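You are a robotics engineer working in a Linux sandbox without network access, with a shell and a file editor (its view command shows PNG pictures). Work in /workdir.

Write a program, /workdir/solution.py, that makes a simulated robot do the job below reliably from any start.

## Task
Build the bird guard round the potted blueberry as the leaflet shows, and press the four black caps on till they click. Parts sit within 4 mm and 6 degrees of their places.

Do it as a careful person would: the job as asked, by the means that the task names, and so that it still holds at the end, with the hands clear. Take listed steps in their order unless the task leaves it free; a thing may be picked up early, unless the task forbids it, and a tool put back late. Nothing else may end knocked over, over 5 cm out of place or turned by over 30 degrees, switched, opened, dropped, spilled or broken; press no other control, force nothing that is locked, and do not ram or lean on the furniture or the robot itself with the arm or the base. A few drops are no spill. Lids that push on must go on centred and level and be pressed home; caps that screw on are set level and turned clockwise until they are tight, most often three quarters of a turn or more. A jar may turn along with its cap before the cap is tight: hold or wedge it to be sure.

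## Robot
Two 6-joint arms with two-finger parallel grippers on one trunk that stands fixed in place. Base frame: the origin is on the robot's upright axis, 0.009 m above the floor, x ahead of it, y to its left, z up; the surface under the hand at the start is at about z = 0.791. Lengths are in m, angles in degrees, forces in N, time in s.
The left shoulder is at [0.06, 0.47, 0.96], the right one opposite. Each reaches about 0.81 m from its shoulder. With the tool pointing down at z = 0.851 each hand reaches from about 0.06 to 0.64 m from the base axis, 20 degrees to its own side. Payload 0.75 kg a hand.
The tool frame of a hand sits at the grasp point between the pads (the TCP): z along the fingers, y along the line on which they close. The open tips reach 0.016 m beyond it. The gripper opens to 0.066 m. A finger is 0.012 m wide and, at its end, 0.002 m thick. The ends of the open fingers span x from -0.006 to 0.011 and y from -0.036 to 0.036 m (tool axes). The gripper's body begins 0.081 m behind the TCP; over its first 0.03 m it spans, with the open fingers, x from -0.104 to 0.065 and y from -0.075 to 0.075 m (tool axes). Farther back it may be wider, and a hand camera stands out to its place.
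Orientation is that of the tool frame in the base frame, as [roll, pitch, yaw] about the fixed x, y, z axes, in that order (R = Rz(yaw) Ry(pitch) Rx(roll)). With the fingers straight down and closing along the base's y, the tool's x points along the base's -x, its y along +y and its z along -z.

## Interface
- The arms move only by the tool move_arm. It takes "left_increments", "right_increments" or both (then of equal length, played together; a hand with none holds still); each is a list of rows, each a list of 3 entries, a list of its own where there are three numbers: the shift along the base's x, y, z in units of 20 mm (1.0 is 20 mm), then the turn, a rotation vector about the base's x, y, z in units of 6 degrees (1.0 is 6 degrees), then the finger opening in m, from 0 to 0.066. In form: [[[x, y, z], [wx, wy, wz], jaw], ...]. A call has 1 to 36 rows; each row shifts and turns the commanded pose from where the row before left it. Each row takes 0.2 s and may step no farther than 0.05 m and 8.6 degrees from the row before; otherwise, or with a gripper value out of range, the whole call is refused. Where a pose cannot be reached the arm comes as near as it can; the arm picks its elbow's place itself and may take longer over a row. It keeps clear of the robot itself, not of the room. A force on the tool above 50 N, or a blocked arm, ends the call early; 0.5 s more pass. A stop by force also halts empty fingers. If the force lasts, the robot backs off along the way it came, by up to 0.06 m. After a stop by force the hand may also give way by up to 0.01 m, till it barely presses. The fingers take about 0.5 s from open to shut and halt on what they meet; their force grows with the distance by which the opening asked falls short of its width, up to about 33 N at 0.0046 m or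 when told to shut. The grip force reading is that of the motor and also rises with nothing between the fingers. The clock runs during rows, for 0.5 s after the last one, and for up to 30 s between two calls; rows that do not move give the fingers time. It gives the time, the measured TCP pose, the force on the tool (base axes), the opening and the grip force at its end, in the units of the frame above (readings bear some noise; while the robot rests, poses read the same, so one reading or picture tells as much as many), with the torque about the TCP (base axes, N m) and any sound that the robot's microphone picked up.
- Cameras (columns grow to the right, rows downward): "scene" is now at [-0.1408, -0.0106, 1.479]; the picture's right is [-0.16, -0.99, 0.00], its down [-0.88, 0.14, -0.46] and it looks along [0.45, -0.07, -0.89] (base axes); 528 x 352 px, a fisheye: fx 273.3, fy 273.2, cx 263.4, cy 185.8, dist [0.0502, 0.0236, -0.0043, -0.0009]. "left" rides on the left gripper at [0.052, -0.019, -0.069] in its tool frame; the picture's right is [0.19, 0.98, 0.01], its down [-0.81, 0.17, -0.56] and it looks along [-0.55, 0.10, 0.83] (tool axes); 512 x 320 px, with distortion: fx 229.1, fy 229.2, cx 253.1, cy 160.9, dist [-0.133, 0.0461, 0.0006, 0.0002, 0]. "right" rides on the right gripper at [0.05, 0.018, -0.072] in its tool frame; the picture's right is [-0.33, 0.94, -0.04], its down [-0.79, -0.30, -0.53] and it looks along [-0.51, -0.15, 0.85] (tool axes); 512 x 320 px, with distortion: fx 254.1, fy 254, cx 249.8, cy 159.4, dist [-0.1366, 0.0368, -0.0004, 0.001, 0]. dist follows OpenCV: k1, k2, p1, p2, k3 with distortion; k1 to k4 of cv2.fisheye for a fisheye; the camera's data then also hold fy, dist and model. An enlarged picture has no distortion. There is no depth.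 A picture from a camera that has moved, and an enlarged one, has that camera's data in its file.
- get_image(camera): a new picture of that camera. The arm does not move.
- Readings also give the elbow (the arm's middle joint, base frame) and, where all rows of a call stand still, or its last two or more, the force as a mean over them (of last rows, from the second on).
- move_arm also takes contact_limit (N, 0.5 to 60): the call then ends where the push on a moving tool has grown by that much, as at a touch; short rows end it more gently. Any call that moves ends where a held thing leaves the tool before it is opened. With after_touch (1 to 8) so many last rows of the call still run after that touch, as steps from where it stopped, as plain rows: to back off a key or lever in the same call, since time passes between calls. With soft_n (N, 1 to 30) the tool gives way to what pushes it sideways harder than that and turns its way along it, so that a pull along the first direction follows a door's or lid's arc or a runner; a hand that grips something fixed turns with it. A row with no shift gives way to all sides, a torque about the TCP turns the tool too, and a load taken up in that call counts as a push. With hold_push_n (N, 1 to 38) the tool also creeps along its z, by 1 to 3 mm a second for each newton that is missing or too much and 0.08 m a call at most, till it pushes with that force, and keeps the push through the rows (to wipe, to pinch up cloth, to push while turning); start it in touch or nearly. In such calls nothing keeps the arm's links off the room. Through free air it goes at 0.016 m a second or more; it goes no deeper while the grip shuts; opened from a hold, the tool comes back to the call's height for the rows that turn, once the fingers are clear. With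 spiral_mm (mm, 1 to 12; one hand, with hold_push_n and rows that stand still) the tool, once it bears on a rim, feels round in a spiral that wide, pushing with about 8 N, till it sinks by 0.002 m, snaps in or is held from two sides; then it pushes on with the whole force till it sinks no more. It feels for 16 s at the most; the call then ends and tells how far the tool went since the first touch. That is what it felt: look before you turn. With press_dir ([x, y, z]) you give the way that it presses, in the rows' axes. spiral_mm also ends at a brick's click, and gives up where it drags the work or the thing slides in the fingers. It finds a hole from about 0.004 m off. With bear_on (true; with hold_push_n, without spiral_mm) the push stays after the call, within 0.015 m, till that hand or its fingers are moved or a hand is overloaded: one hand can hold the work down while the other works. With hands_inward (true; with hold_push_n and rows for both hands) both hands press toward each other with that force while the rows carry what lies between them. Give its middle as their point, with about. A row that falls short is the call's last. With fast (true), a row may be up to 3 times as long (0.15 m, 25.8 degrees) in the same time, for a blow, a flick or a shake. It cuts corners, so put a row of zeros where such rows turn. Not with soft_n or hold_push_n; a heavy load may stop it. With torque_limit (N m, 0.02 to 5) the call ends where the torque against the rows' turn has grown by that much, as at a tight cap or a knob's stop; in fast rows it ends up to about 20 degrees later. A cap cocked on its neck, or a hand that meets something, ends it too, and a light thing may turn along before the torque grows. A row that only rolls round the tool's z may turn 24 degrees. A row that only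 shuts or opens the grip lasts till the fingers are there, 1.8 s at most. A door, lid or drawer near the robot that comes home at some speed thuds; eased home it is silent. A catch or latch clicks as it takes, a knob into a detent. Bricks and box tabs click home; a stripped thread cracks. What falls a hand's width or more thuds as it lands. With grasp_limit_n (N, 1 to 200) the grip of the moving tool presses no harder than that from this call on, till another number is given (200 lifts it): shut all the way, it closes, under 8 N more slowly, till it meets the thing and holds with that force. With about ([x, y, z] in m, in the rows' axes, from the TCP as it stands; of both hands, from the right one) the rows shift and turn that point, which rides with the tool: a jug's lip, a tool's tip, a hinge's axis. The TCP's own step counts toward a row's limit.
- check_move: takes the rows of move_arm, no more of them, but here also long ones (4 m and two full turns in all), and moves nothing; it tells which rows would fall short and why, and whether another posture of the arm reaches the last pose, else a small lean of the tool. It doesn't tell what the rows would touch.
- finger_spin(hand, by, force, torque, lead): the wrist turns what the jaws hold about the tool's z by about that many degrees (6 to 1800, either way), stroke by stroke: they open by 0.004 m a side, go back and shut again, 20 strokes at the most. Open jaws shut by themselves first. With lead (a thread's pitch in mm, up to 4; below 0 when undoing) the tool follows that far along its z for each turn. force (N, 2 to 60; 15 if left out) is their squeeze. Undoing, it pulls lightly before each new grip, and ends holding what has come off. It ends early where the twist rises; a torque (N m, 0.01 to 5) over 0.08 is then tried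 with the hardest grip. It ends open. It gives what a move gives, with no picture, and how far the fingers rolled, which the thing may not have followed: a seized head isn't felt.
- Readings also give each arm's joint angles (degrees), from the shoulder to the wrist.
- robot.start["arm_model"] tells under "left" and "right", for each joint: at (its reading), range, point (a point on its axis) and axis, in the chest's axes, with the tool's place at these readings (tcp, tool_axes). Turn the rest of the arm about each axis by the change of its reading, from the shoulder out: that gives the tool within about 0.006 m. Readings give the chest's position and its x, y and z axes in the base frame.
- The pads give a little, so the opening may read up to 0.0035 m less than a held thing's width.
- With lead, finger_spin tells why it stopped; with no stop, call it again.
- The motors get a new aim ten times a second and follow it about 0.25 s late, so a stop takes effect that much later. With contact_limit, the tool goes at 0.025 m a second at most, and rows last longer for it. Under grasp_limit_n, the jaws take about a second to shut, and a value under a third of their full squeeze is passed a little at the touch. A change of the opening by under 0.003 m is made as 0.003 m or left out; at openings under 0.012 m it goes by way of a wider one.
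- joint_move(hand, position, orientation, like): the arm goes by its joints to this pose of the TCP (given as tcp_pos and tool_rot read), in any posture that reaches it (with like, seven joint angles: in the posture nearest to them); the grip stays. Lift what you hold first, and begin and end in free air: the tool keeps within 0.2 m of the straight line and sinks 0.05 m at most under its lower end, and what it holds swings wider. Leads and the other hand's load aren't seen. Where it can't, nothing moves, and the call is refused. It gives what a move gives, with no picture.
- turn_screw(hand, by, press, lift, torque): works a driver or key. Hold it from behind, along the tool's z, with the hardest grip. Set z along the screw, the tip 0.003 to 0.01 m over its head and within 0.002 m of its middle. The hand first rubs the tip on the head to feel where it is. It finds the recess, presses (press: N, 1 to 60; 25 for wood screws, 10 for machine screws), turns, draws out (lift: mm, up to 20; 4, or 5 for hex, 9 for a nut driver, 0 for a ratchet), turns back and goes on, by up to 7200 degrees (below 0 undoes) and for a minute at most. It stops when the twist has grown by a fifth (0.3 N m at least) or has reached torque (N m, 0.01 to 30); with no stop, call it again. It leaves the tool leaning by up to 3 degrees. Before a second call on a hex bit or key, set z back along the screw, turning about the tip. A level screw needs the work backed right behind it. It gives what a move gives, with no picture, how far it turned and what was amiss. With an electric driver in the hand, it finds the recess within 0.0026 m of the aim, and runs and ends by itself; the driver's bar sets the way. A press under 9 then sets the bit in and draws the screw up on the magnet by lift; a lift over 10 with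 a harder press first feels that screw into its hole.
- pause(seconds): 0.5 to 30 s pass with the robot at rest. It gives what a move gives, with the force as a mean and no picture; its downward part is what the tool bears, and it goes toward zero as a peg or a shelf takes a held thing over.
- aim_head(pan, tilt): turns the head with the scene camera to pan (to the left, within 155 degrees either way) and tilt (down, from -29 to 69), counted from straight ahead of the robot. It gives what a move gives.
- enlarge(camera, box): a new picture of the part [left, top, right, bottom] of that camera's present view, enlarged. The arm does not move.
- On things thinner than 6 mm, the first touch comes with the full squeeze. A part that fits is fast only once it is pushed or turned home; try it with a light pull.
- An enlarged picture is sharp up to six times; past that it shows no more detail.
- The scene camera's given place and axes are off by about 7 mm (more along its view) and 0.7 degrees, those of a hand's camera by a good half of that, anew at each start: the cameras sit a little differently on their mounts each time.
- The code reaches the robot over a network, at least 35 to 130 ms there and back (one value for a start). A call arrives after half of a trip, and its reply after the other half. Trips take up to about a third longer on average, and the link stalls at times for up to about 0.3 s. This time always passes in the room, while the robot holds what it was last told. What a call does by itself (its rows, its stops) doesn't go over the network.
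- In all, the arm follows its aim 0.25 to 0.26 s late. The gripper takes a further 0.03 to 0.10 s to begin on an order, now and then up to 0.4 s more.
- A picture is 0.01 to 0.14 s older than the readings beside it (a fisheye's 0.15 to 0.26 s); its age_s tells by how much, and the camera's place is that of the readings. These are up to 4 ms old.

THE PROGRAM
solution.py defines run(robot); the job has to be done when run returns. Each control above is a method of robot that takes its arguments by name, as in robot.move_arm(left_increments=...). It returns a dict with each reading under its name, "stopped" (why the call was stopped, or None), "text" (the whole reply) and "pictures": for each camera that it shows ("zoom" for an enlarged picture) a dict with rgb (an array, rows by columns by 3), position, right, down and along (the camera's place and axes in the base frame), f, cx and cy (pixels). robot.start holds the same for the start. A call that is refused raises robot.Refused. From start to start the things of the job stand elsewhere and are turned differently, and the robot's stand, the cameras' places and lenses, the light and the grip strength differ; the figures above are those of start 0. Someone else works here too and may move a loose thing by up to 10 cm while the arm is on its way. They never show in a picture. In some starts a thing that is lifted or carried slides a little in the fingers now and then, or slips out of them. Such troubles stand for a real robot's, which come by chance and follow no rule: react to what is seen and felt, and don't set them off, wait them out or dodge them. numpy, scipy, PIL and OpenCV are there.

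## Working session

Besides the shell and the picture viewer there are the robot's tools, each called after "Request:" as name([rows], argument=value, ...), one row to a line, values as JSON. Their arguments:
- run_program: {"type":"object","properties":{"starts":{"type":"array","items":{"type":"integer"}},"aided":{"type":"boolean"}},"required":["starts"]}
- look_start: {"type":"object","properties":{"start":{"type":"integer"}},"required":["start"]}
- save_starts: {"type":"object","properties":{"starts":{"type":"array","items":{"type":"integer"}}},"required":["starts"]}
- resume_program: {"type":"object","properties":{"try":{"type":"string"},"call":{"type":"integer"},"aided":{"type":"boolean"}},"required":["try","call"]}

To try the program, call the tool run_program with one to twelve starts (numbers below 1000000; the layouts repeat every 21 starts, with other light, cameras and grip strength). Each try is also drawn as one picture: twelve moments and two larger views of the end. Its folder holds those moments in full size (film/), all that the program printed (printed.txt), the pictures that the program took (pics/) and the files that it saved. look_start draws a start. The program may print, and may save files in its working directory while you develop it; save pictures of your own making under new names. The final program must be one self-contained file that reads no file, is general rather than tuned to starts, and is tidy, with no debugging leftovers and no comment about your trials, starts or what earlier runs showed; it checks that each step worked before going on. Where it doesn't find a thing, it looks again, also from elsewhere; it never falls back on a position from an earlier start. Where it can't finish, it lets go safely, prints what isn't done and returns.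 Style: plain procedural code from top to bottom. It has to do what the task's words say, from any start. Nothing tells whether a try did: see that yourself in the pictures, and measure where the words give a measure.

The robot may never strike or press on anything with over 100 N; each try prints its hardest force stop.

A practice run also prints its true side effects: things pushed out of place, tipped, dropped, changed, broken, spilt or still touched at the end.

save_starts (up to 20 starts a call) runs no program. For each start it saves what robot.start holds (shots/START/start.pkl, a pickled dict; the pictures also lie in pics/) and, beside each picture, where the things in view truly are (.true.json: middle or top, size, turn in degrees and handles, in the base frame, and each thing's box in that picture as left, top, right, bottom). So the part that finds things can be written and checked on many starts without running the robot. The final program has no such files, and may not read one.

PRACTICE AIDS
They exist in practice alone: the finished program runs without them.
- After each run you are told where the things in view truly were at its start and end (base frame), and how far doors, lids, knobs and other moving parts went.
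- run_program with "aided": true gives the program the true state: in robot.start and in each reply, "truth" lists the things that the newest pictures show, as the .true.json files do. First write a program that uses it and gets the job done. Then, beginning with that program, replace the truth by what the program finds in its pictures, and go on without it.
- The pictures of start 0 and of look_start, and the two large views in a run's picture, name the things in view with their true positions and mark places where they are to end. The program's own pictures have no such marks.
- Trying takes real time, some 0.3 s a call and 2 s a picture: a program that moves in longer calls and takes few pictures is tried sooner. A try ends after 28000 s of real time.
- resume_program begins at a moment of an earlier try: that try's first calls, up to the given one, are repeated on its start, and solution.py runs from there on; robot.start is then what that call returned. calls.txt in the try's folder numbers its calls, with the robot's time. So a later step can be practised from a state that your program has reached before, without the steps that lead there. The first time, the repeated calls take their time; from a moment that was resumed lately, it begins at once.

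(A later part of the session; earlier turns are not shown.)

Request:
run_program(starts=[130,132,133,135,138,139,140,141,144,145,146,147], aided=false)

```text
start 130: the program ran to its end; ended at 1067 s after 642 calls; force stops 0; side effects: none; picture: runs/042_start130/film.png
truly, at the start (base frame, m): grooved post middle [0.601, 0.34, 0.91], turned 90.0 degrees; mesh panel middle [0.608, 0.223, 0.886], turned -90.0 degrees; grooved post middle [0.53, 0.34, 0.91], turned 90.0 degrees; mesh panel middle [0.559, 0.223, 0.886], turned -90.0 degrees; grooved post middle [0.459, 0.34, 0.91], turned -86.0 degrees; mesh panel middle [0.51, 0.222, 0.886], turned -90.0 degrees; grooved post middle [0.388, 0.339, 0.91], turned 90.0 degrees; mesh panel middle [0.458, 0.222, 0.886], turned -90.0 degrees; little saucer middle [0.39, -0.113, 0.824], turned -90.0 degrees; potted blueberry middle [0.389, -0.221, 0.89], turned -90.0 degrees; mesh roof middle [0.542, -0.221, 0.831], turned -90.0 degrees; bird scarer middle [0.56, -0.097, 0.852], turned -90.0 degrees; post cap middle [0.456, 0.406, 0.814], turned -64.0 degrees; post cap middle [0.374, 0.383, 0.815], turned -1.0 degrees; guard board middle [0.489, 0.025, 0.819], turned -90.0 degrees; guard base middle [0.527, 0.025, 0.831], turned -90.0 degrees
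truly, at the end (base frame, m): grooved post middle [0.413, 0.076, 0.916], turned -165.0 degrees; mesh panel middle [0.518, -0.044, 0.918], turned -165.0 degrees; grooved post middle [0.55, 0.112, 0.916], turned 105.0 degrees; mesh panel middle [0.569, 0.043, 0.918], turned -75.0 degrees; grooved post middle [0.449, -0.062, 0.916], turned -75.0 degrees; mesh panel middle [0.481, 0.093, 0.918], turned 14.0 degrees; grooved post middle [0.587, -0.026, 0.916], turned -75.0 degrees; mesh panel middle [0.431, 0.007, 0.918], turned -76.0 degrees; little saucer middle [0.5, 0.026, 0.829], turned -34.0 degrees; potted blueberry middle [0.498, 0.024, 0.899], turned -45.0 degrees; mesh roof middle [0.5, 0.025, 1.007], turned -75.0 degrees; bird scarer middle [0.499, 0.024, 1.034], turned -136.0 degrees; post cap middle [0.449, -0.062, 1.013], turned 151.0 degrees; post cap middle [0.587, -0.026, 1.013], turned 113.0 degrees; post cap middle [0.413, 0.076, 1.013], turned 17.0 degrees; post cap middle [0.55, 0.112, 1.013], turned 142.0 degrees
The bird guard is built, and all four caps have clicked.

start 132: the program ran to its end; ended at 1096 s after 640 calls; force stops 0; side effects: none; picture: runs/042_start132/film.png
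truly, at the start (base frame, m): grooved post middle [0.578, 0.269, 0.91], turned 88.0 degrees; mesh panel middle [0.581, 0.152, 0.886], turned -92.0 degrees; grooved post middle [0.507, 0.272, 0.91], turned 88.0 degrees; mesh panel middle [0.532, 0.154, 0.886], turned -92.0 degrees; grooved post middle [0.436, 0.274, 0.91], turned 88.0 degrees; mesh panel middle [0.483, 0.155, 0.886], turned -92.0 degrees; grooved post middle [0.365, 0.276, 0.91], turned -2.0 degrees; mesh panel middle [0.434, 0.157, 0.886], turned -92.0 degrees; little saucer middle [0.351, -0.174, 0.824], turned -92.0 degrees; potted blueberry middle [0.346, -0.282, 0.89], turned -92.0 degrees; mesh roof middle [0.498, -0.288, 0.831], turned -92.0 degrees; bird scarer middle [0.521, -0.166, 0.852], turned -92.0 degrees; post cap middle [0.415, 0.331, 0.815], turned -170.0 degrees; post cap middle [0.468, 0.344, 0.815], turned 139.0 degrees; post cap middle [0.63, 0.212, 0.815], turned -166.0 degrees; guard base middle [0.492, -0.042, 0.831], turned -92.0 degrees
truly, at the end (base frame, m): grooved post middle [0.522, -0.125, 0.916], turned 81.0 degrees; mesh panel middle [0.452, -0.114, 0.918], turned 171.0 degrees; grooved post middle [0.405, 0.038, 0.916], turned 171.0 degrees; mesh panel middle [0.475, 0.026, 0.918], turned -9.0 degrees; grooved post middle [0.382, -0.102, 0.916], turned 81.0 degrees; mesh panel middle [0.533, -0.055, 0.918], turned -99.0 degrees; grooved post middle [0.544, 0.015, 0.916], turned -9.0 degrees; mesh panel middle [0.393, -0.033, 0.918], turned -99.0 degrees; little saucer middle [0.464, -0.043, 0.829], turned 117.0 degrees; potted blueberry middle [0.461, -0.043, 0.9], turned -41.0 degrees; mesh roof middle [0.463, -0.042, 1.007], turned -99.0 degrees; bird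 scarer middle [0.463, -0.041, 1.033], turned -100.0 degrees; post cap middle [0.382, -0.102, 1.013], turned 156.0 degrees; post cap middle [0.544, 0.015, 1.013], turned 80.0 degrees; post cap middle [0.522, -0.125, 1.013], turned -99.0 degrees; post cap middle [0.405, 0.038, 1.013], turned 180.0 degrees
The bird guard is built, and all four caps have clicked.

start 133: the program ran to its end; ended at 1009 s after 666 calls; force stops 0; side effects: none; picture: runs/042_start133/film.png
truly, at the start (base frame, m): grooved post middle [0.569, 0.324, 0.907], turned 88.0 degrees; mesh panel middle [0.568, 0.204, 0.882], turned -92.0 degrees; grooved post middle [0.496, 0.327, 0.907], turned -92.0 degrees; mesh panel middle [0.518, 0.206, 0.882], turned -92.0 degrees; grooved post middle [0.423, 0.33, 0.907], turned 91.0 degrees; mesh panel middle [0.468, 0.208, 0.882], turned -92.0 degrees; grooved post middle [0.351, 0.333, 0.907], turned 88.0 degrees; mesh panel middle [0.417, 0.21, 0.882], turned -92.0 degrees; little saucer middle [0.332, -0.128, 0.818], turned -92.0 degrees; potted blueberry middle [0.288, -0.318, 0.886], turned 113.0 degrees; mesh roof middle [0.482, -0.246, 0.825], turned -92.0 degrees; bird scarer middle [0.506, -0.121, 0.847], turned -92.0 degrees; post cap middle [0.269, 0.322, 0.809], turned 108.0 degrees; post cap middle [0.257, 0.156, 0.809], turned -136.0 degrees; post cap middle [0.66, 0.209, 0.809], turned 39.0 degrees; guard board middle [0.439, 0.008, 0.813], turned -92.0 degrees
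truly, at the end (base frame, m): grooved post middle [0.537, 0.069, 0.913], turned 170.0 degrees; mesh panel middle [0.525, -0.002, 0.914], turned -100.0 degrees; grooved post middle [0.513, -0.074, 0.913], turned -100.0 degrees; mesh panel middle [0.441, -0.062, 0.914], turned 170.0 degrees; grooved post middle [0.394, 0.093, 0.913], turned 170.0 degrees; mesh panel middle [0.465, 0.081, 0.914], turned -10.0 degrees; grooved post middle [0.37, -0.05, 0.913], turned 171.0 degrees; mesh panel middle [0.381, 0.021, 0.914], turned -100.0 degrees; little saucer middle [0.454, 0.009, 0.824], turned 157.0 degrees; potted blueberry middle [0.455, 0.01, 0.896], turned -177.0 degrees; mesh roof middle [0.452, 0.011, 1.005], turned -10.0 degrees; bird scarer middle [0.452, 0.012, 1.033], turned -101.0 degrees; post cap middle [0.513, -0.074, 1.012], turned 127.0 degrees; post cap middle [0.537, 0.069, 1.012], turned 102.0 degrees; post cap middle [0.37, -0.05, 1.012], turned -170.0 degrees; post cap middle [0.394, 0.093, 1.012], turned 26.0 degrees
The bird guard is built, and all four caps have clicked.

start 135: the program ran to its end; ended at 947 s after 632 calls; force stops 0; side effects: none; picture: runs/042_start135/film.png
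truly, at the start (base frame, m): grooved post middle [0.567, 0.342, 0.914], turned 97.0 degrees; mesh panel middle [0.583, 0.222, 0.889], turned -86.0 degrees; grooved post middle [0.494, 0.336, 0.914], turned 94.0 degrees; mesh panel middle [0.533, 0.218, 0.889], turned -86.0 degrees; grooved post middle [0.422, 0.331, 0.914], turned 94.0 degrees; mesh panel middle [0.482, 0.215, 0.889], turned -86.0 degrees; grooved post middle [0.349, 0.325, 0.914], turned 94.0 degrees; mesh panel middle [0.432, 0.211, 0.889], turned -86.0 degrees; little saucer middle [0.383, -0.137, 0.825], turned -86.0 degrees; potted blueberry middle [0.39, -0.247, 0.893], turned -86.0 degrees; mesh roof middle [0.547, -0.236, 0.833], turned -86.0 degrees; bird scarer middle [0.557, -0.109, 0.854], turned -86.0 degrees; post cap middle [0.349, 0.035, 0.828], turned 84.0 degrees; post cap middle [0.288, 0.13, 0.816], turned 138.0 degrees; post cap middle [0.301, -0.116, 0.816], turned 147.0 degrees; post cap middle [0.275, 0.274, 0.816], turned -180.0 degrees
truly, at the end (base frame, m): grooved post middle [0.539, 0.115, 0.92], turned 102.0 degrees; mesh panel middle [0.554, 0.044, 0.922], turned -78.0 degrees; grooved post middle [0.428, -0.059, 0.92], turned 102.0 degrees; mesh panel middle [0.499, -0.043, 0.922], turned -167.0 degrees; grooved post middle [0.397, 0.084, 0.92], turned -168.0 degrees; mesh panel middle [0.469, 0.1, 0.922], turned 13.0 degrees; grooved post middle [0.57, -0.027, 0.92], turned -78.0 degrees; mesh panel middle [0.412, 0.014, 0.922], turned -77.0 degrees; little saucer middle [0.483, 0.029, 0.831], turned 154.0 degrees; potted blueberry middle [0.481, 0.027, 0.903], turned -33.0 degrees; mesh roof middle [0.484, 0.028, 1.013], turned 12.0 degrees; bird scarer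 middle [0.485, 0.028, 1.04], turned -80.0 degrees; post cap middle [0.539, 0.115, 1.019], turned 103.0 degrees; post cap middle [0.428, -0.059, 1.019], turned 145.0 degrees; post cap middle [0.57, -0.027, 1.019], turned -75.0 degrees; post cap middle [0.397, 0.084, 1.019], turned -169.0 degrees
The bird guard is built, and all four caps have clicked.

start 138: the program ran to its end; ended at 1158 s after 704 calls; force stops 0; side effects: none; picture: runs/042_start138/film.png
truly, at the start (base frame, m): grooved post middle [0.59, 0.227, 0.918], turned 85.0 degrees; mesh panel middle [0.587, 0.104, 0.892], turned -95.0 degrees; grooved post middle [0.516, 0.233, 0.918], turned 85.0 degrees; mesh panel middle [0.536, 0.108, 0.892], turned -95.0 degrees; grooved post middle [0.442, 0.24, 0.918], turned 85.0 degrees; mesh panel middle [0.484, 0.112, 0.892], turned -95.0 degrees; grooved post middle [0.368, 0.246, 0.918], turned 82.0 degrees; mesh panel middle [0.43, 0.117, 0.892], turned -95.0 degrees; little saucer middle [0.328, -0.226, 0.827], turned -95.0 degrees; potted blueberry middle [0.317, -0.339, 0.897], turned -95.0 degrees; mesh roof middle [0.476, -0.354, 0.835], turned -95.0 degrees; bird scarer middle [0.507, -0.227, 0.856], turned -95.0 degrees; post cap middle [0.329, 0.227, 0.83], turned 101.0 degrees; post cap middle [0.348, 0.034, 0.83], turned 158.0 degrees; post cap middle [0.271, 0.004, 0.817], turned 175.0 degrees; post cap middle [0.319, 0.154, 0.831], turned 29.0 degrees
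truly, at the end (base frame, m): grooved post middle [0.399, -0.007, 0.924], turned 168.0 degrees; mesh panel middle [0.383, -0.08, 0.926], turned -102.0 degrees; grooved post middle [0.513, -0.185, 0.924], turned 78.0 degrees; mesh panel middle [0.529, -0.113, 0.926], turned -102.0 degrees; grooved post middle [0.367, -0.153, 0.924], turned -12.0 degrees; mesh panel middle [0.44, -0.168, 0.926], turned 168.0 degrees; grooved post middle [0.544, -0.04, 0.924], turned 78.0 degrees; mesh panel middle [0.473, -0.023, 0.926], turned -12.0 degrees; little saucer middle [0.456, -0.096, 0.833], turned -138.0 degrees; potted blueberry middle [0.455, -0.095, 0.907], turned -48.0 degrees; mesh roof middle [0.456, -0.095, 1.019], turned -102.0 degrees; bird scarer middle [0.457, -0.095, 1.047], turned -104.0 degrees; post cap middle [0.399, -0.007, 1.026], turned 153.0 degrees; post cap middle [0.513, -0.185, 1.026], turned -134.0 degrees; post cap middle [0.367, -0.153, 1.026], turned -89.0 degrees; post cap middle [0.544, -0.04, 1.026], turned 96.0 degrees
The bird guard is built, and all four caps have clicked.

start 139: the program ran to its end; ended at 1184 s after 671 calls; force stops 0; side effects: none; picture: runs/042_start139/film.png
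truly, at the start (base frame, m): grooved post middle [0.606, 0.208, 0.902], turned 84.0 degrees; mesh panel middle [0.599, 0.093, 0.878], turned -96.0 degrees; grooved post middle [0.537, 0.215, 0.902], turned 84.0 degrees; mesh panel middle [0.553, 0.098, 0.878], turned -96.0 degrees; grooved post middle [0.467, 0.222, 0.902], turned 84.0 degrees; mesh panel middle [0.501, 0.103, 0.878], turned -96.0 degrees; grooved post middle [0.398, 0.229, 0.902], turned 84.0 degrees; mesh panel middle [0.457, 0.107, 0.878], turned -96.0 degrees; little saucer middle [0.354, -0.211, 0.817], turned -96.0 degrees; potted blueberry middle [0.334, -0.394, 0.882], turned -59.0 degrees; mesh roof middle [0.491, -0.332, 0.824], turned -96.0 degrees; bird scarer middle [0.522, -0.214, 0.844], turned -96.0 degrees; post cap middle [0.408, 0.057, 0.82], turned 159.0 degrees; post cap middle [0.439, 0.28, 0.808], turned 101.0 degrees; post cap middle [0.321, 0.186, 0.808], turned 128.0 degrees; post cap middle [0.679, 0.056, 0.808], turned 1.0 degrees
truly, at the end (base frame, m): grooved post middle [0.432, 0.013, 0.908], turned 68.0 degrees; mesh panel middle [0.407, -0.052, 0.909], turned -112.0 degrees; grooved post middle [0.381, -0.116, 0.908], turned 68.0 degrees; mesh panel middle [0.536, -0.103, 0.909], turned -111.0 degrees; grooved post middle [0.51, -0.168, 0.908], turned -22.0 degrees; mesh panel middle [0.447, -0.142, 0.909], turned 158.0 degrees; grooved post middle [0.562, -0.038, 0.908], turned 68.0 degrees; mesh panel middle [0.497, -0.013, 0.909], turned -22.0 degrees; little saucer middle [0.472, -0.077, 0.823], turned -28.0 degrees; potted blueberry middle [0.471, -0.079, 0.891], turned -21.0 degrees; mesh roof middle [0.471, -0.076, 0.997], turned -111.0 degrees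; bird scarer middle [0.471, -0.075, 1.023], turned -112.0 degrees; post cap middle [0.381, -0.116, 1.002], turned 156.0 degrees; post cap middle [0.562, -0.038, 1.002], turned 122.0 degrees; post cap middle [0.51, -0.168, 1.002], turned -124.0 degrees; post cap middle [0.432, 0.013, 1.002], turned -17.0 degrees
The bird guard is built, and all four caps have clicked.

start 140: the program ran to its end; ended at 1166 s after 745 calls; force stops 0; side effects: none; picture: runs/042_start140/film.png
truly, at the start (base frame, m): grooved post middle [0.618, 0.21, 0.917], turned 90.0 degrees; mesh panel middle [0.62, 0.091, 0.893], turned -90.0 degrees; grooved post middle [0.546, 0.21, 0.917], turned 90.0 degrees; mesh panel middle [0.57, 0.091, 0.893], turned -90.0 degrees; grooved post middle [0.474, 0.211, 0.917], turned 90.0 degrees; mesh panel middle [0.521, 0.092, 0.893], turned -90.0 degrees; grooved post middle [0.402, 0.211, 0.917], turned 90.0 degrees; mesh panel middle [0.471, 0.092, 0.893], turned -90.0 degrees; little saucer middle [0.4, -0.246, 0.83], turned -90.0 degrees; potted blueberry middle [0.398, -0.355, 0.897], turned -90.0 degrees; mesh roof middle [0.553, -0.357, 0.837], turned -90.0 degrees; bird scarer middle [0.573, -0.232, 0.858], turned -90.0 degrees; post cap middle [0.384, 0.037, 0.833], turned 65.0 degrees; post cap middle [0.319, 0.031, 0.821], turned -159.0 degrees; post cap middle [0.374, 0.304, 0.821], turned -59.0 degrees; guard board middle [0.501, -0.107, 0.825], turned -90.0 degrees
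truly, at the end (base frame, m): grooved post middle [0.477, -0.015, 0.923], turned 66.0 degrees; mesh panel middle [0.449, -0.081, 0.925], turned -114.0 degrees; grooved post middle [0.419, -0.147, 0.923], turned 66.0 degrees; mesh panel middle [0.579, -0.14, 0.925], turned -114.0 degrees; grooved post middle [0.55, -0.205, 0.923], turned -24.0 degrees; mesh panel middle [0.485, -0.176, 0.925], turned 156.0 degrees; grooved post middle [0.608, -0.073, 0.923], turned -24.0 degrees; mesh panel middle [0.543, -0.045, 0.925], turned -24.0 degrees; little saucer middle [0.513, -0.109, 0.835], turned -33.0 degrees; potted blueberry middle [0.513, -0.11, 0.907], turned -44.0 degrees; mesh roof middle [0.514, -0.11, 1.015], turned -114.0 degrees; bird scarer middle [0.514, -0.11, 1.042], turned -114.0 degrees; post cap middle [0.608, -0.073, 1.021], turned -112.0 degrees; post cap middle [0.477, -0.015, 1.021], turned 88.0 degrees; post cap middle [0.55, -0.205, 1.021], turned 108.0 degrees; post cap middle [0.419, -0.147, 1.021], turned -122.0 degrees
truly, parts that move: small spray bottle trigger turns from 0 (shut) to 20 (open) degrees: -0 at the start, -0 to -0 on the way, -0 at the end
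The bird guard is built, and all four caps have clicked.

start 141: the program ran to its end; ended at 1026 s after 576 calls; force stops 0; side effects: none; picture: runs/042_start141/film.png
truly, at the start (base frame, m): grooved post middle [0.526, 0.231, 0.902], turned 86.0 degrees; mesh panel middle [0.532, 0.109, 0.877], turned -91.0 degrees; grooved post middle [0.453, 0.232, 0.902], turned 89.0 degrees; mesh panel middle [0.481, 0.11, 0.877], turned -91.0 degrees; grooved post middle [0.379, 0.232, 0.902], turned 89.0 degrees; mesh panel middle [0.43, 0.111, 0.877], turned -91.0 degrees; grooved post middle [0.306, 0.233, 0.902], turned 89.0 degrees; mesh panel middle [0.377, 0.111, 0.877], turned -91.0 degrees; little saucer middle [0.3, -0.233, 0.812], turned -91.0 degrees; potted blueberry middle [0.29, -0.41, 0.881], turned -119.0 degrees; mesh roof middle [0.455, -0.348, 0.82], turned -91.0 degrees; bird scarer middle [0.476, -0.221, 0.841], turned -91.0 degrees; post cap middle [0.262, 0.031, 0.816], turned 57.0 degrees; post cap middle [0.534, 0.298, 0.803], turned -129.0 degrees; post cap middle [0.326, 0.036, 0.816], turned 79.0 degrees; post cap middle [0.222, -0.051, 0.803], turned 121.0 degrees
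truly, at the end (base frame, m): grooved post middle [0.371, -0.019, 0.908], turned 180.0 degrees; mesh panel middle [0.444, -0.02, 0.91], turned 0.0 degrees; grooved post middle [0.37, -0.166, 0.908], turned -1.0 degrees; mesh panel middle [0.371, -0.093, 0.91], turned -91.0 degrees; grooved post middle [0.516, -0.167, 0.908], turned -1.0 degrees; mesh panel middle [0.517, -0.094, 0.91], turned -90.0 degrees; grooved post middle [0.518, -0.021, 0.908], turned -1.0 degrees; mesh panel middle [0.443, -0.166, 0.91], turned 179.0 degrees; little saucer middle [0.443, -0.093, 0.818], turned -141.0 degrees; potted blueberry middle [0.442, -0.095, 0.891], turned -49.0 degrees; mesh roof middle [0.446, -0.094, 1.002], turned -1.0 degrees; bird scarer middle [0.446, -0.094, 1.029], turned -93.0 degrees; post cap middle [0.518, -0.021, 1.008], turned 101.0 degrees; post cap middle [0.37, -0.166, 1.008], turned 142.0 degrees; post cap middle [0.371, -0.019, 1.008], turned 178.0 degrees; post cap middle [0.516, -0.167, 1.008], turned -112.0 degrees
The bird guard is built, and all four caps have clicked.

start 144: the program ran to its end; ended at 1116 s after 663 calls; force stops 0; side effects: none; picture: runs/042_start144/film.png
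truly, at the start (base frame, m): grooved post middle [0.553, 0.229, 0.913], turned 91.0 degrees; mesh panel middle [0.559, 0.112, 0.889], turned -89.0 degrees; grooved post middle [0.482, 0.228, 0.913], turned 91.0 degrees; mesh panel middle [0.51, 0.111, 0.889], turned -89.0 degrees; grooved post middle [0.411, 0.226, 0.913], turned 91.0 degrees; mesh panel middle [0.46, 0.11, 0.889], turned -89.0 degrees; grooved post middle [0.34, 0.224, 0.913], turned 91.0 degrees; mesh panel middle [0.411, 0.109, 0.889], turned -89.0 degrees; little saucer middle [0.301, 0.029, 0.827], turned 50.0 degrees; potted blueberry middle [0.353, -0.335, 0.893], turned -89.0 degrees; mesh roof middle [0.506, -0.331, 0.834], turned -89.0 degrees; bird scarer middle [0.522, -0.208, 0.855], turned -89.0 degrees; post cap middle [0.398, 0.308, 0.818], turned 117.0 degrees; post cap middle [0.299, 0.233, 0.83], turned -41.0 degrees; post cap middle [0.27, -0.057, 0.818], turned -161.0 degrees; post cap middle [0.62, 0.061, 0.818], turned 85.0 degrees
truly, at the end (base frame, m): grooved post middle [0.529, -0.172, 0.919], turned 92.0 degrees; mesh panel middle [0.456, -0.031, 0.921], turned -178.0 degrees; grooved post middle [0.384, -0.034, 0.919], turned 91.0 degrees; mesh panel middle [0.386, -0.105, 0.921], turned -89.0 degrees; grooved post middle [0.388, -0.175, 0.919], turned 1.0 degrees; mesh panel middle [0.528, -0.1, 0.921], turned -88.0 degrees; grooved post middle [0.526, -0.03, 0.919], turned 1.0 degrees; mesh panel middle [0.46, -0.174, 0.921], turned -179.0 degrees; little saucer middle [0.457, -0.102, 0.833], turned 59.0 degrees; potted blueberry middle [0.457, -0.103, 0.903], turned -38.0 degrees; mesh roof middle [0.459, -0.102, 1.01], turned -89.0 degrees; bird scarer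 middle [0.459, -0.102, 1.036], turned -89.0 degrees; post cap middle [0.388, -0.175, 1.016], turned 120.0 degrees; post cap middle [0.526, -0.03, 1.016], turned 109.0 degrees; post cap middle [0.529, -0.172, 1.016], turned -80.0 degrees; post cap middle [0.384, -0.034, 1.016], turned 91.0 degrees
Setback: the cap has turned in the fingers.
The bird guard is built, and all four caps have clicked.

start 145: the program ran to its end; ended at 985 s after 612 calls; force stops 0; side effects: none; picture: runs/042_start145/film.png
truly, at the start (base frame, m): grooved post middle [0.569, 0.325, 0.918], turned 89.0 degrees; mesh panel middle [0.575, 0.205, 0.892], turned -91.0 degrees; grooved post middle [0.497, 0.327, 0.918], turned 175.0 degrees; mesh panel middle [0.522, 0.206, 0.892], turned -91.0 degrees; grooved post middle [0.424, 0.328, 0.918], turned 89.0 degrees; mesh panel middle [0.474, 0.207, 0.892], turned -91.0 degrees; grooved post middle [0.351, 0.329, 0.918], turned 89.0 degrees; mesh panel middle [0.424, 0.208, 0.892], turned -91.0 degrees; little saucer middle [0.343, -0.133, 0.829], turned -91.0 degrees; potted blueberry middle [0.322, -0.314, 0.897], turned -131.0 degrees; mesh roof middle [0.497, -0.247, 0.836], turned -91.0 degrees; bird scarer middle [0.518, -0.121, 0.858], turned -91.0 degrees; post cap middle [0.305, 0.08, 0.832], turned 112.0 degrees; post cap middle [0.641, 0.299, 0.82], turned 58.0 degrees; post cap middle [0.267, 0.007, 0.819], turned 177.0 degrees; guard board middle [0.448, 0.006, 0.824], turned -91.0 degrees
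truly, at the end (base frame, m): grooved post middle [0.52, 0.098, 0.923], turned 97.0 degrees; mesh panel middle [0.529, 0.026, 0.925], turned -83.0 degrees; grooved post middle [0.538, -0.046, 0.923], turned -173.0 degrees; mesh panel middle [0.466, -0.055, 0.925], turned -173.0 degrees; grooved post middle [0.394, -0.064, 0.923], turned 97.0 degrees; mesh panel middle [0.448, 0.088, 0.925], turned 7.0 degrees; grooved post middle [0.376, 0.08, 0.923], turned -173.0 degrees; mesh panel middle [0.386, 0.008, 0.925], turned -83.0 degrees; little saucer middle [0.457, 0.018, 0.835], turned -93.0 degrees; potted blueberry middle [0.456, 0.018, 0.906], turned -73.0 degrees; mesh roof middle [0.456, 0.017, 1.017], turned 7.0 degrees; bird scarer middle [0.456, 0.016, 1.044], turned -84.0 degrees; post cap middle [0.52, 0.098, 1.023], turned 99.0 degrees; post cap middle [0.394, -0.064, 1.023], turned 166.0 degrees; post cap middle [0.376, 0.08, 1.023], turned 54.0 degrees; post cap middle [0.538, -0.046, 1.023], turned -151.0 degrees
truly, parts that move: small spray bottle trigger turns from 0 (shut) to 20 (open) degrees: -0 at the start, -0 to -0 on the way, -0 at the end
The bird guard is built, and all four caps have clicked.

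start 146: the program ran to its end; ended at 1196 s after 694 calls; force stops 1, the hardest at 50 N; side effects: none; picture: runs/042_start146/film.png
truly, at the start (base frame, m): grooved post middle [0.605, 0.15, 0.898], turned -91.0 degrees; mesh panel middle [0.6, 0.035, 0.874], turned -95.0 degrees; grooved post middle [0.535, 0.156, 0.898], turned 85.0 degrees; mesh panel middle [0.555, 0.039, 0.874], turned -95.0 degrees; grooved post middle [0.466, 0.161, 0.898], turned 85.0 degrees; mesh panel middle [0.494, 0.034, 0.873], turned -97.0 degrees; grooved post middle [0.396, 0.167, 0.898], turned 85.0 degrees; mesh panel middle [0.458, 0.046, 0.874], turned -95.0 degrees; little saucer middle [0.361, -0.275, 0.813], turned -95.0 degrees; potted blueberry middle [0.352, -0.381, 0.878], turned -95.0 degrees; mesh roof middle [0.501, -0.394, 0.82], turned -95.0 degrees; bird scarer middle [0.529, -0.275, 0.84], turned -95.0 degrees; post cap middle [0.54, 0.25, 0.804], turned -129.0 degrees; post cap middle [0.309, -0.017, 0.804], turned 176.0 degrees; post cap middle [0.412, 0.011, 0.816], turned -127.0 degrees; grow bag rim middle [0.55, 0.884, 0.984]
truly, at the end (base frame, m): grooved post middle [0.442, -0.077, 0.903], turned -95.0 degrees; mesh panel middle [0.437, -0.147, 0.905], turned -95.0 degrees; grooved post middle [0.43, -0.216, 0.903], turned -5.0 degrees; mesh panel middle [0.512, -0.082, 0.905], turned 175.0 degrees; grooved post middle [0.569, -0.227, 0.903], turned -95.0 degrees; mesh panel middle [0.576, -0.158, 0.905], turned -95.0 degrees; grooved post middle [0.581, -0.088, 0.903], turned -5.0 degrees; mesh panel middle [0.499, -0.221, 0.905], turned 175.0 degrees; little saucer middle [0.506, -0.152, 0.818], turned 20.0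 degrees; potted blueberry middle [0.505, -0.155, 0.887], turned -30.0 degrees; mesh roof middle [0.506, -0.151, 0.993], turned -94.0 degrees; bird scarer middle [0.506, -0.151, 1.019], turned -97.0 degrees; post cap middle [0.442, -0.077, 0.999], turned 155.0 degrees; post cap middle [0.581, -0.088, 0.999], turned 124.0 degrees; post cap middle [0.43, -0.216, 0.999], turned 159.0 degrees; post cap middle [0.569, -0.227, 0.999], turned -106.0 degrees
Setback: the right arm was stopped (stopped in row 2 (right hand): the force on the tool passed its limit at 50 N (the readings are from after the stop); the commanded pose is now the measured one).
The bird guard is built, and all four caps have clicked.

start 147: the program ran to its end; ended at 1672 s after 838 calls; force stops 0; side effects: none; picture: runs/042_start147/film.png
truly, at the start (base frame, m): grooved post middle [0.589, 0.303, 0.899], turned 94.0 degrees; mesh panel middle [0.601, 0.186, 0.874], turned -86.0 degrees; grooved post middle [0.519, 0.298, 0.899], turned 94.0 degrees; mesh panel middle [0.552, 0.183, 0.874], turned -86.0 degrees; grooved post middle [0.448, 0.293, 0.899], turned 94.0 degrees; mesh panel middle [0.507, 0.179, 0.874], turned -86.0 degrees; grooved post middle [0.377, 0.287, 0.899], turned 94.0 degrees; mesh panel middle [0.439, 0.162, 0.874], turned -73.0 degrees; little saucer middle [0.41, -0.162, 0.812], turned -86.0 degrees; potted blueberry middle [0.416, -0.27, 0.879], turned -86.0 degrees; mesh roof middle [0.568, -0.26, 0.82], turned -86.0 degrees; bird scarer middle [0.578, -0.136, 0.84], turned -86.0 degrees; post cap middle [0.392, 0.055, 0.815], turned -99.0 degrees; post cap middle [0.331, 0.322, 0.803], turned -55.0 degrees; post cap middle [0.404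, 0.378, 0.803], turned -37.0 degrees; post cap middle [0.311, 0.161, 0.803], turned -124.0 degrees
truly, at the end (base frame, m): grooved post middle [0.55, 0.056, 0.905], turned 109.0 degrees; mesh panel middle [0.574, -0.01, 0.906], turned -70.0 degrees; grooved post middle [0.417, 0.009, 0.905], turned 109.0 degrees; mesh panel middle [0.532, -0.101, 0.906], turned -161.0 degrees; grooved post middle [0.464, -0.125, 0.905], turned 19.0 degrees; mesh panel middle [0.484, 0.032, 0.906], turned -160.0 degrees; grooved post middle [0.598, -0.078, 0.905], turned -71.0 degrees; mesh panel middle [0.44, -0.058, 0.906], turned -71.0 degrees; little saucer middle [0.508, -0.035, 0.818], turned -9.0 degrees; potted blueberry middle [0.507, -0.035, 0.888], turned -36.0 degrees; mesh roof middle [0.507, -0.035, 0.995], turned -71.0 degrees; bird scarer middle [0.506, -0.036, 1.022], turned -124.0 degrees; post cap middle [0.598, -0.078, 1.001], turned 59.0 degrees; post cap middle [0.417, 0.009, 1.001], turned 59.0 degrees; post cap middle [0.464, -0.125, 1.001], turned 170.0 degrees; post cap middle [0.55, 0.056, 1.001], turned 101.0 degrees
Setback: the right arm was stopped (stopped in row 7 (right hand): the held thing left the tool; the commanded pose is now the measured one).
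Setback: no hand can take the scarer to its place.
Setback: no hand can take the scarer to its place.
Setback: the scarer has slipped out of the left hand.
Setback: no hand can take the scarer to its place.
Setback: no hand can take the scarer to its place.
Setback: no hand can take the scarer to its place.
Setback: the scarer has slipped out of the left hand.
FAILED RuntimeError('too many')
```

```bash
cd /workdir && grep -n "step 15" runs/042_start147/log.txt; awk '/step 15/{p=1} p' runs/042_start147/log.txt | cut -c1-220 | head -120; grep -B8 -A8 SETBACK runs/042_start146/log.txt | cut -c1-220
```

```text
247:#619 1040s CKPT step 15 ('scarer',) wall 2081 cpu 283
#619 1040s CKPT step 15 ('scarer',) wall 2081 cpu 283
#619 1040s plan right seat 0.0 grip [ 3.3  0.9 65.8] t52 [[20, 45, 71, 61, 51, -95], [47, 23, 73, -19, 33, 24]]
#621 1042s match scarer r 0.55 [-0.2 -2.5 -0.2  0.   0.   0.4] 
#628 1050s took right scarer True width 48.0 3.4 [-1.1  1.7 -3.6  0.4  0.2 -0.1]
#630 1052s match scarer r 0.67 [-0.8  1.3 -2.2  1.2  0.  -7.9] 
#630 1052s plan right seat 0.2 grip [ 2.2  2.1 64.4] t51 [[45, 23, 73, -4, 33, 5]]
#630 1052s CKPT seat_part wall 2102 cpu 283
#637 1071s match scarer slr 0.68 [ 1.   0.1  0.4 -0.2 -0.8  0.2] 
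#637 1071s   to seat [ -3.6   1.4 -39.    0.5   2.   -0.6] base [-0.2  0.5  0.   0.3] 
#647 1078s match scarer slr 0.72 [-0.  -0.1  0.   0.1 -0.2  0.1] 
#647 1078s   to seat [  0.1   0.2 -36.8  -0.   -0.1  -0.4] base [-0.  0.  0. -0.] 
#651 1085s !! stopped in row 7 (right hand): the held thing left the tool; the commanded pose is now the measured one []
#651 1085s SETBACK the right arm was stopped (stopped in row 7 (right hand): the held thing left the tool; the commanded pose is now the measured one) ['advance', 'carry_on', 'seat_part', 'feel', 'drive', 'send']
#661 1100s survey sc48
#661 1100s SETBACK no hand can take the scarer to its place ['advance', 'carry_on', 'plan']
#667 1100s survey sc45
#667 1100s SETBACK no hand can take the scarer to its place ['advance', 'carry_on', 'plan']
#673 1100s survey
#679 1100s survey
#687 1207s search right scarer []
#689 1218s search left scarer [(array([496.8, 193.8, 836.8]), np.float64(0.520347171359592))]
#689 1218s plan left seat 6.7 grip [ 2.9  0.8 66.7] t68 [[39, 37, 78, -13, 57, -38], [37, 41, 53, 65, 51, -77]]
#692 1226s match scarer sl 0.45 [ 0.1 -1.5 -0.3  0.  -0.  -4.2] 
#700 1239s took left scarer True width 24.3 4.1 [  6.    5.9 -12.7  -1.4   0.6   0.2]
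#703 1241s match scarer sl 0.59 [-0.9  2.5  0.5  2.5 15.1 -4.6] 
#703 1241s plan left seat 0.2 grip [ 6.1  9.2 56.6] t69 [[41, 36, 66, 67, 30, -73]]
#703 1241s SETBACK the scarer has slipped out of the left hand ['advance', 'carry_on']
#713 1255s survey
#719 1255s survey
#727 1316s search right scarer [(array([773.5, 234.8, 808.1]), np.float64(0.4527226961576022))]
#727 1316s SETBACK no hand can take the scarer to its place ['advance', 'carry_on', 'plan']
#734 1326s survey
#740 1326s survey
#748 1386s search right scarer []
#750 1397s search left scarer [(array([769.5, 182.7, 808.1]), np.float64(0.523665217646846))]
#750 1397s SETBACK no hand can take the scarer to its place ['advance', 'carry_on', 'plan']
#758 1412s survey
#764 1412s survey
#772 1471s search right scarer []
#774 1482s search left scarer [(array([545.1, 183.1, 840.6]), np.float64(0.5200471946661421))]
#774 1482s SETBACK no hand can take the scarer to its place ['advance', 'carry_on', 'plan']
#782 1496s survey
#788 1496s survey
#796 1553s search right scarer []
#798 1564s search left scarer [(array([496.8, 194. , 836.8]), np.float64(0.5055188548808195))]
#798 1564s plan left seat 6.6 grip [ 2.9  0.8 66.7] t68 [[39, 37, 78, -13, 57, -38], [37, 41, 53, 65, 50, -77]]
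#801 1573s match scarer sl 0.47 [-0.3 -0.5 -0.3  0.  -0.1 -4.2] 
#809 1585s took left scarer True width 28.8 3.1 [  7.4   4.7 -11.5  -1.4   0.4   0.1]
#812 1587s match scarer sl 0.59 [ -1.3   1.1  -1.8  -1.2 -15.3   5.8] 
#812 1587s plan left put down 1.7 grip [10.8  3.6 56.8] t67 [[30, 40, 97, 77, 70, -131]]
#812 1587s SETBACK the scarer has slipped out of the left hand ['advance', 'carry_on']
#822 1602s survey
#828 1602s survey
#836 1661s search right scarer []
#838 1672s search left scarer [(array([496.4, 190.8, 840.7]), np.float64(0.5230247413948791))]
#838 1672s SETBACK no hand can take the scarer to its place ['advance', 'carry_on', 'plan']
#838 1672s Traceback (most recent call last):
  File "solution.py", line 2496, in _guarded
    try: return f(*a)
                ~^^^^
  File "solution.py", line 2248, in advance
    carry_on(parts, seat)
    ~~~~~~~~^^^^^^^^^^^^^
  File "solution.py", line 2229, in carry_on
    trip = plan(parts, things[0]['pose'] @ seat)
  File "solution.py", line 2436, in <lambda>
    f = globals()[name]; globals()[name] = lambda *a, **k: g(f, *a, **k)
                                                           ~^^^^^^^^^^^^
  File "solution.py", line 2456, in _
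    p = f(*a); log('plan', p['hand'], p['way'], '%.1f' % p['cost'], 'grip', p['grip'][:3, 3] * 1000, 't%.0f' % (180 - lean(p['grip'])), [inverse(p['hand'], P @ p['grip']).round().astype(int).tolist() for P in p['poses']]
  File "solution.py", line 1668, in plan
    raise Setback(f"no hand can take the {parts[0]['kind']} to its place")
<run_path>.Setback: no hand can take the scarer to its place

During handling of the above exception, another exception occurred:

Traceback (most recent call last):
  File "solution.py", line 2523, in run
    try: experiment(_Robot(robot))
         ~~~~~~~~~~^^^^^^^^^^^^^^^
  File "solution.py", line 2527, in experiment
    def experiment(robot): _run(robot); log('END', len(guard()))
                           ~~~~^^^^^^^
  File "solution.py", line 2378, in run
    persevere(advance, kind, state['seat'])
    ~~~~~~~~~^^^^^^^^^^^^^^^^^^^^^^^^^^^^^^
  File "solution.py", line 2436, in <lambda>
    f = globals()[name]; globals()[name] = lambda *a, **k: g(f, *a, **k)
                                                           ~^^^^^^^^^^^^
  File "solution.py", line 2462, in _
    _D['step'] = len(guard()) - 1; ckpt('step %d %s' % (_D['step'], a[1:2])); return f(*a)
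                                                                                     ~^^^^
  File "solution.py", line 2342, in persevere
    if step(*arguments):
       ~~~~^^^^^^^^^^^^
  File "solution.py", line 2436, in <lambda>
    f = globals()[name]; globals()[name] = lambda *a, **k: g(f, *a, **k)
                                                           ~^^^^^^^^^^^^
  File "solution.py", line 2499, in _guarded
    if _D['bad'] > _D.get('patience', 8): raise RuntimeError('too many')
                                          ^^^^^^^^^^^^^^^^^^^^^^^^^^^^^^
RuntimeError: too many

#567 956s CKPT bear_down wall 1950 cpu 240
#568 957s !! None ['heard: snap']
#568 957s   press [-0.3  0.8 -1.7  0.1  0.4 -0.2] [2.5, -0.6, 13.2] 2
#569 959s   press [ 0.1  1.2 -1.4  0.3  0.5 -0.4] [1.1, 0.4, -0.5] 2
#570 960s CKPT step 13 ('cap',) wall 1963 cpu 240
#570 960s plan right seat 2.8 grip [-10.3   0.   24. ] t95 [[55, 43, 73, 17, 62, -49], [7, 22, 117, 102, 86, -140]]
#574 982s match cap sr 0.72 [-1.  -0.3  0.9 -1.  -0.  -0.4] 
#581 994s !! stopped in row 2 (right hand): the force on the tool passed its limit at 50 N (the readings are from after the stop); the commanded pose is now the measured one []
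#581 994s SETBACK the right arm was stopped (stopped in row 2 (right hand): the force on the tool passed its limit at 50 N (the readings are from after the stop); the commanded pose is now the measured one) ['advance', '
#588 999s survey sc74 ca86 ca78
#588 999s plan right seat 1.7 grip [-9.6  0.  25.8] t85 [[68, 38, 84, -23, 50, -12], [7, 22, 107, 87, 86, -129]]
#590 1024s match cap r 0.74 [-0.5 -0.7  0.  -0.9  0.  -0.7] 
#594 1030s took right cap True width 23.3 28.5 [-3.5 -1.   1.7  0.1 -0.3 -0. ]
#595 1032s plan right seat 0.2 grip [-13.1  -1.   27.5] t85 [[7, 28, 97, 81, 94, -126]]
#595 1032s CKPT seat_part wall 2112 cpu 276
#601 1047s match cap slr 0.72 [ 0.8 -0.   0.4  0.3 -0.2  0. ] 
#601 1047s   to seat [ -2.   -1.  -29.2  -0.5   0.6   0. ] base [ 0.  -0.3  0.1 -0. ] 
```

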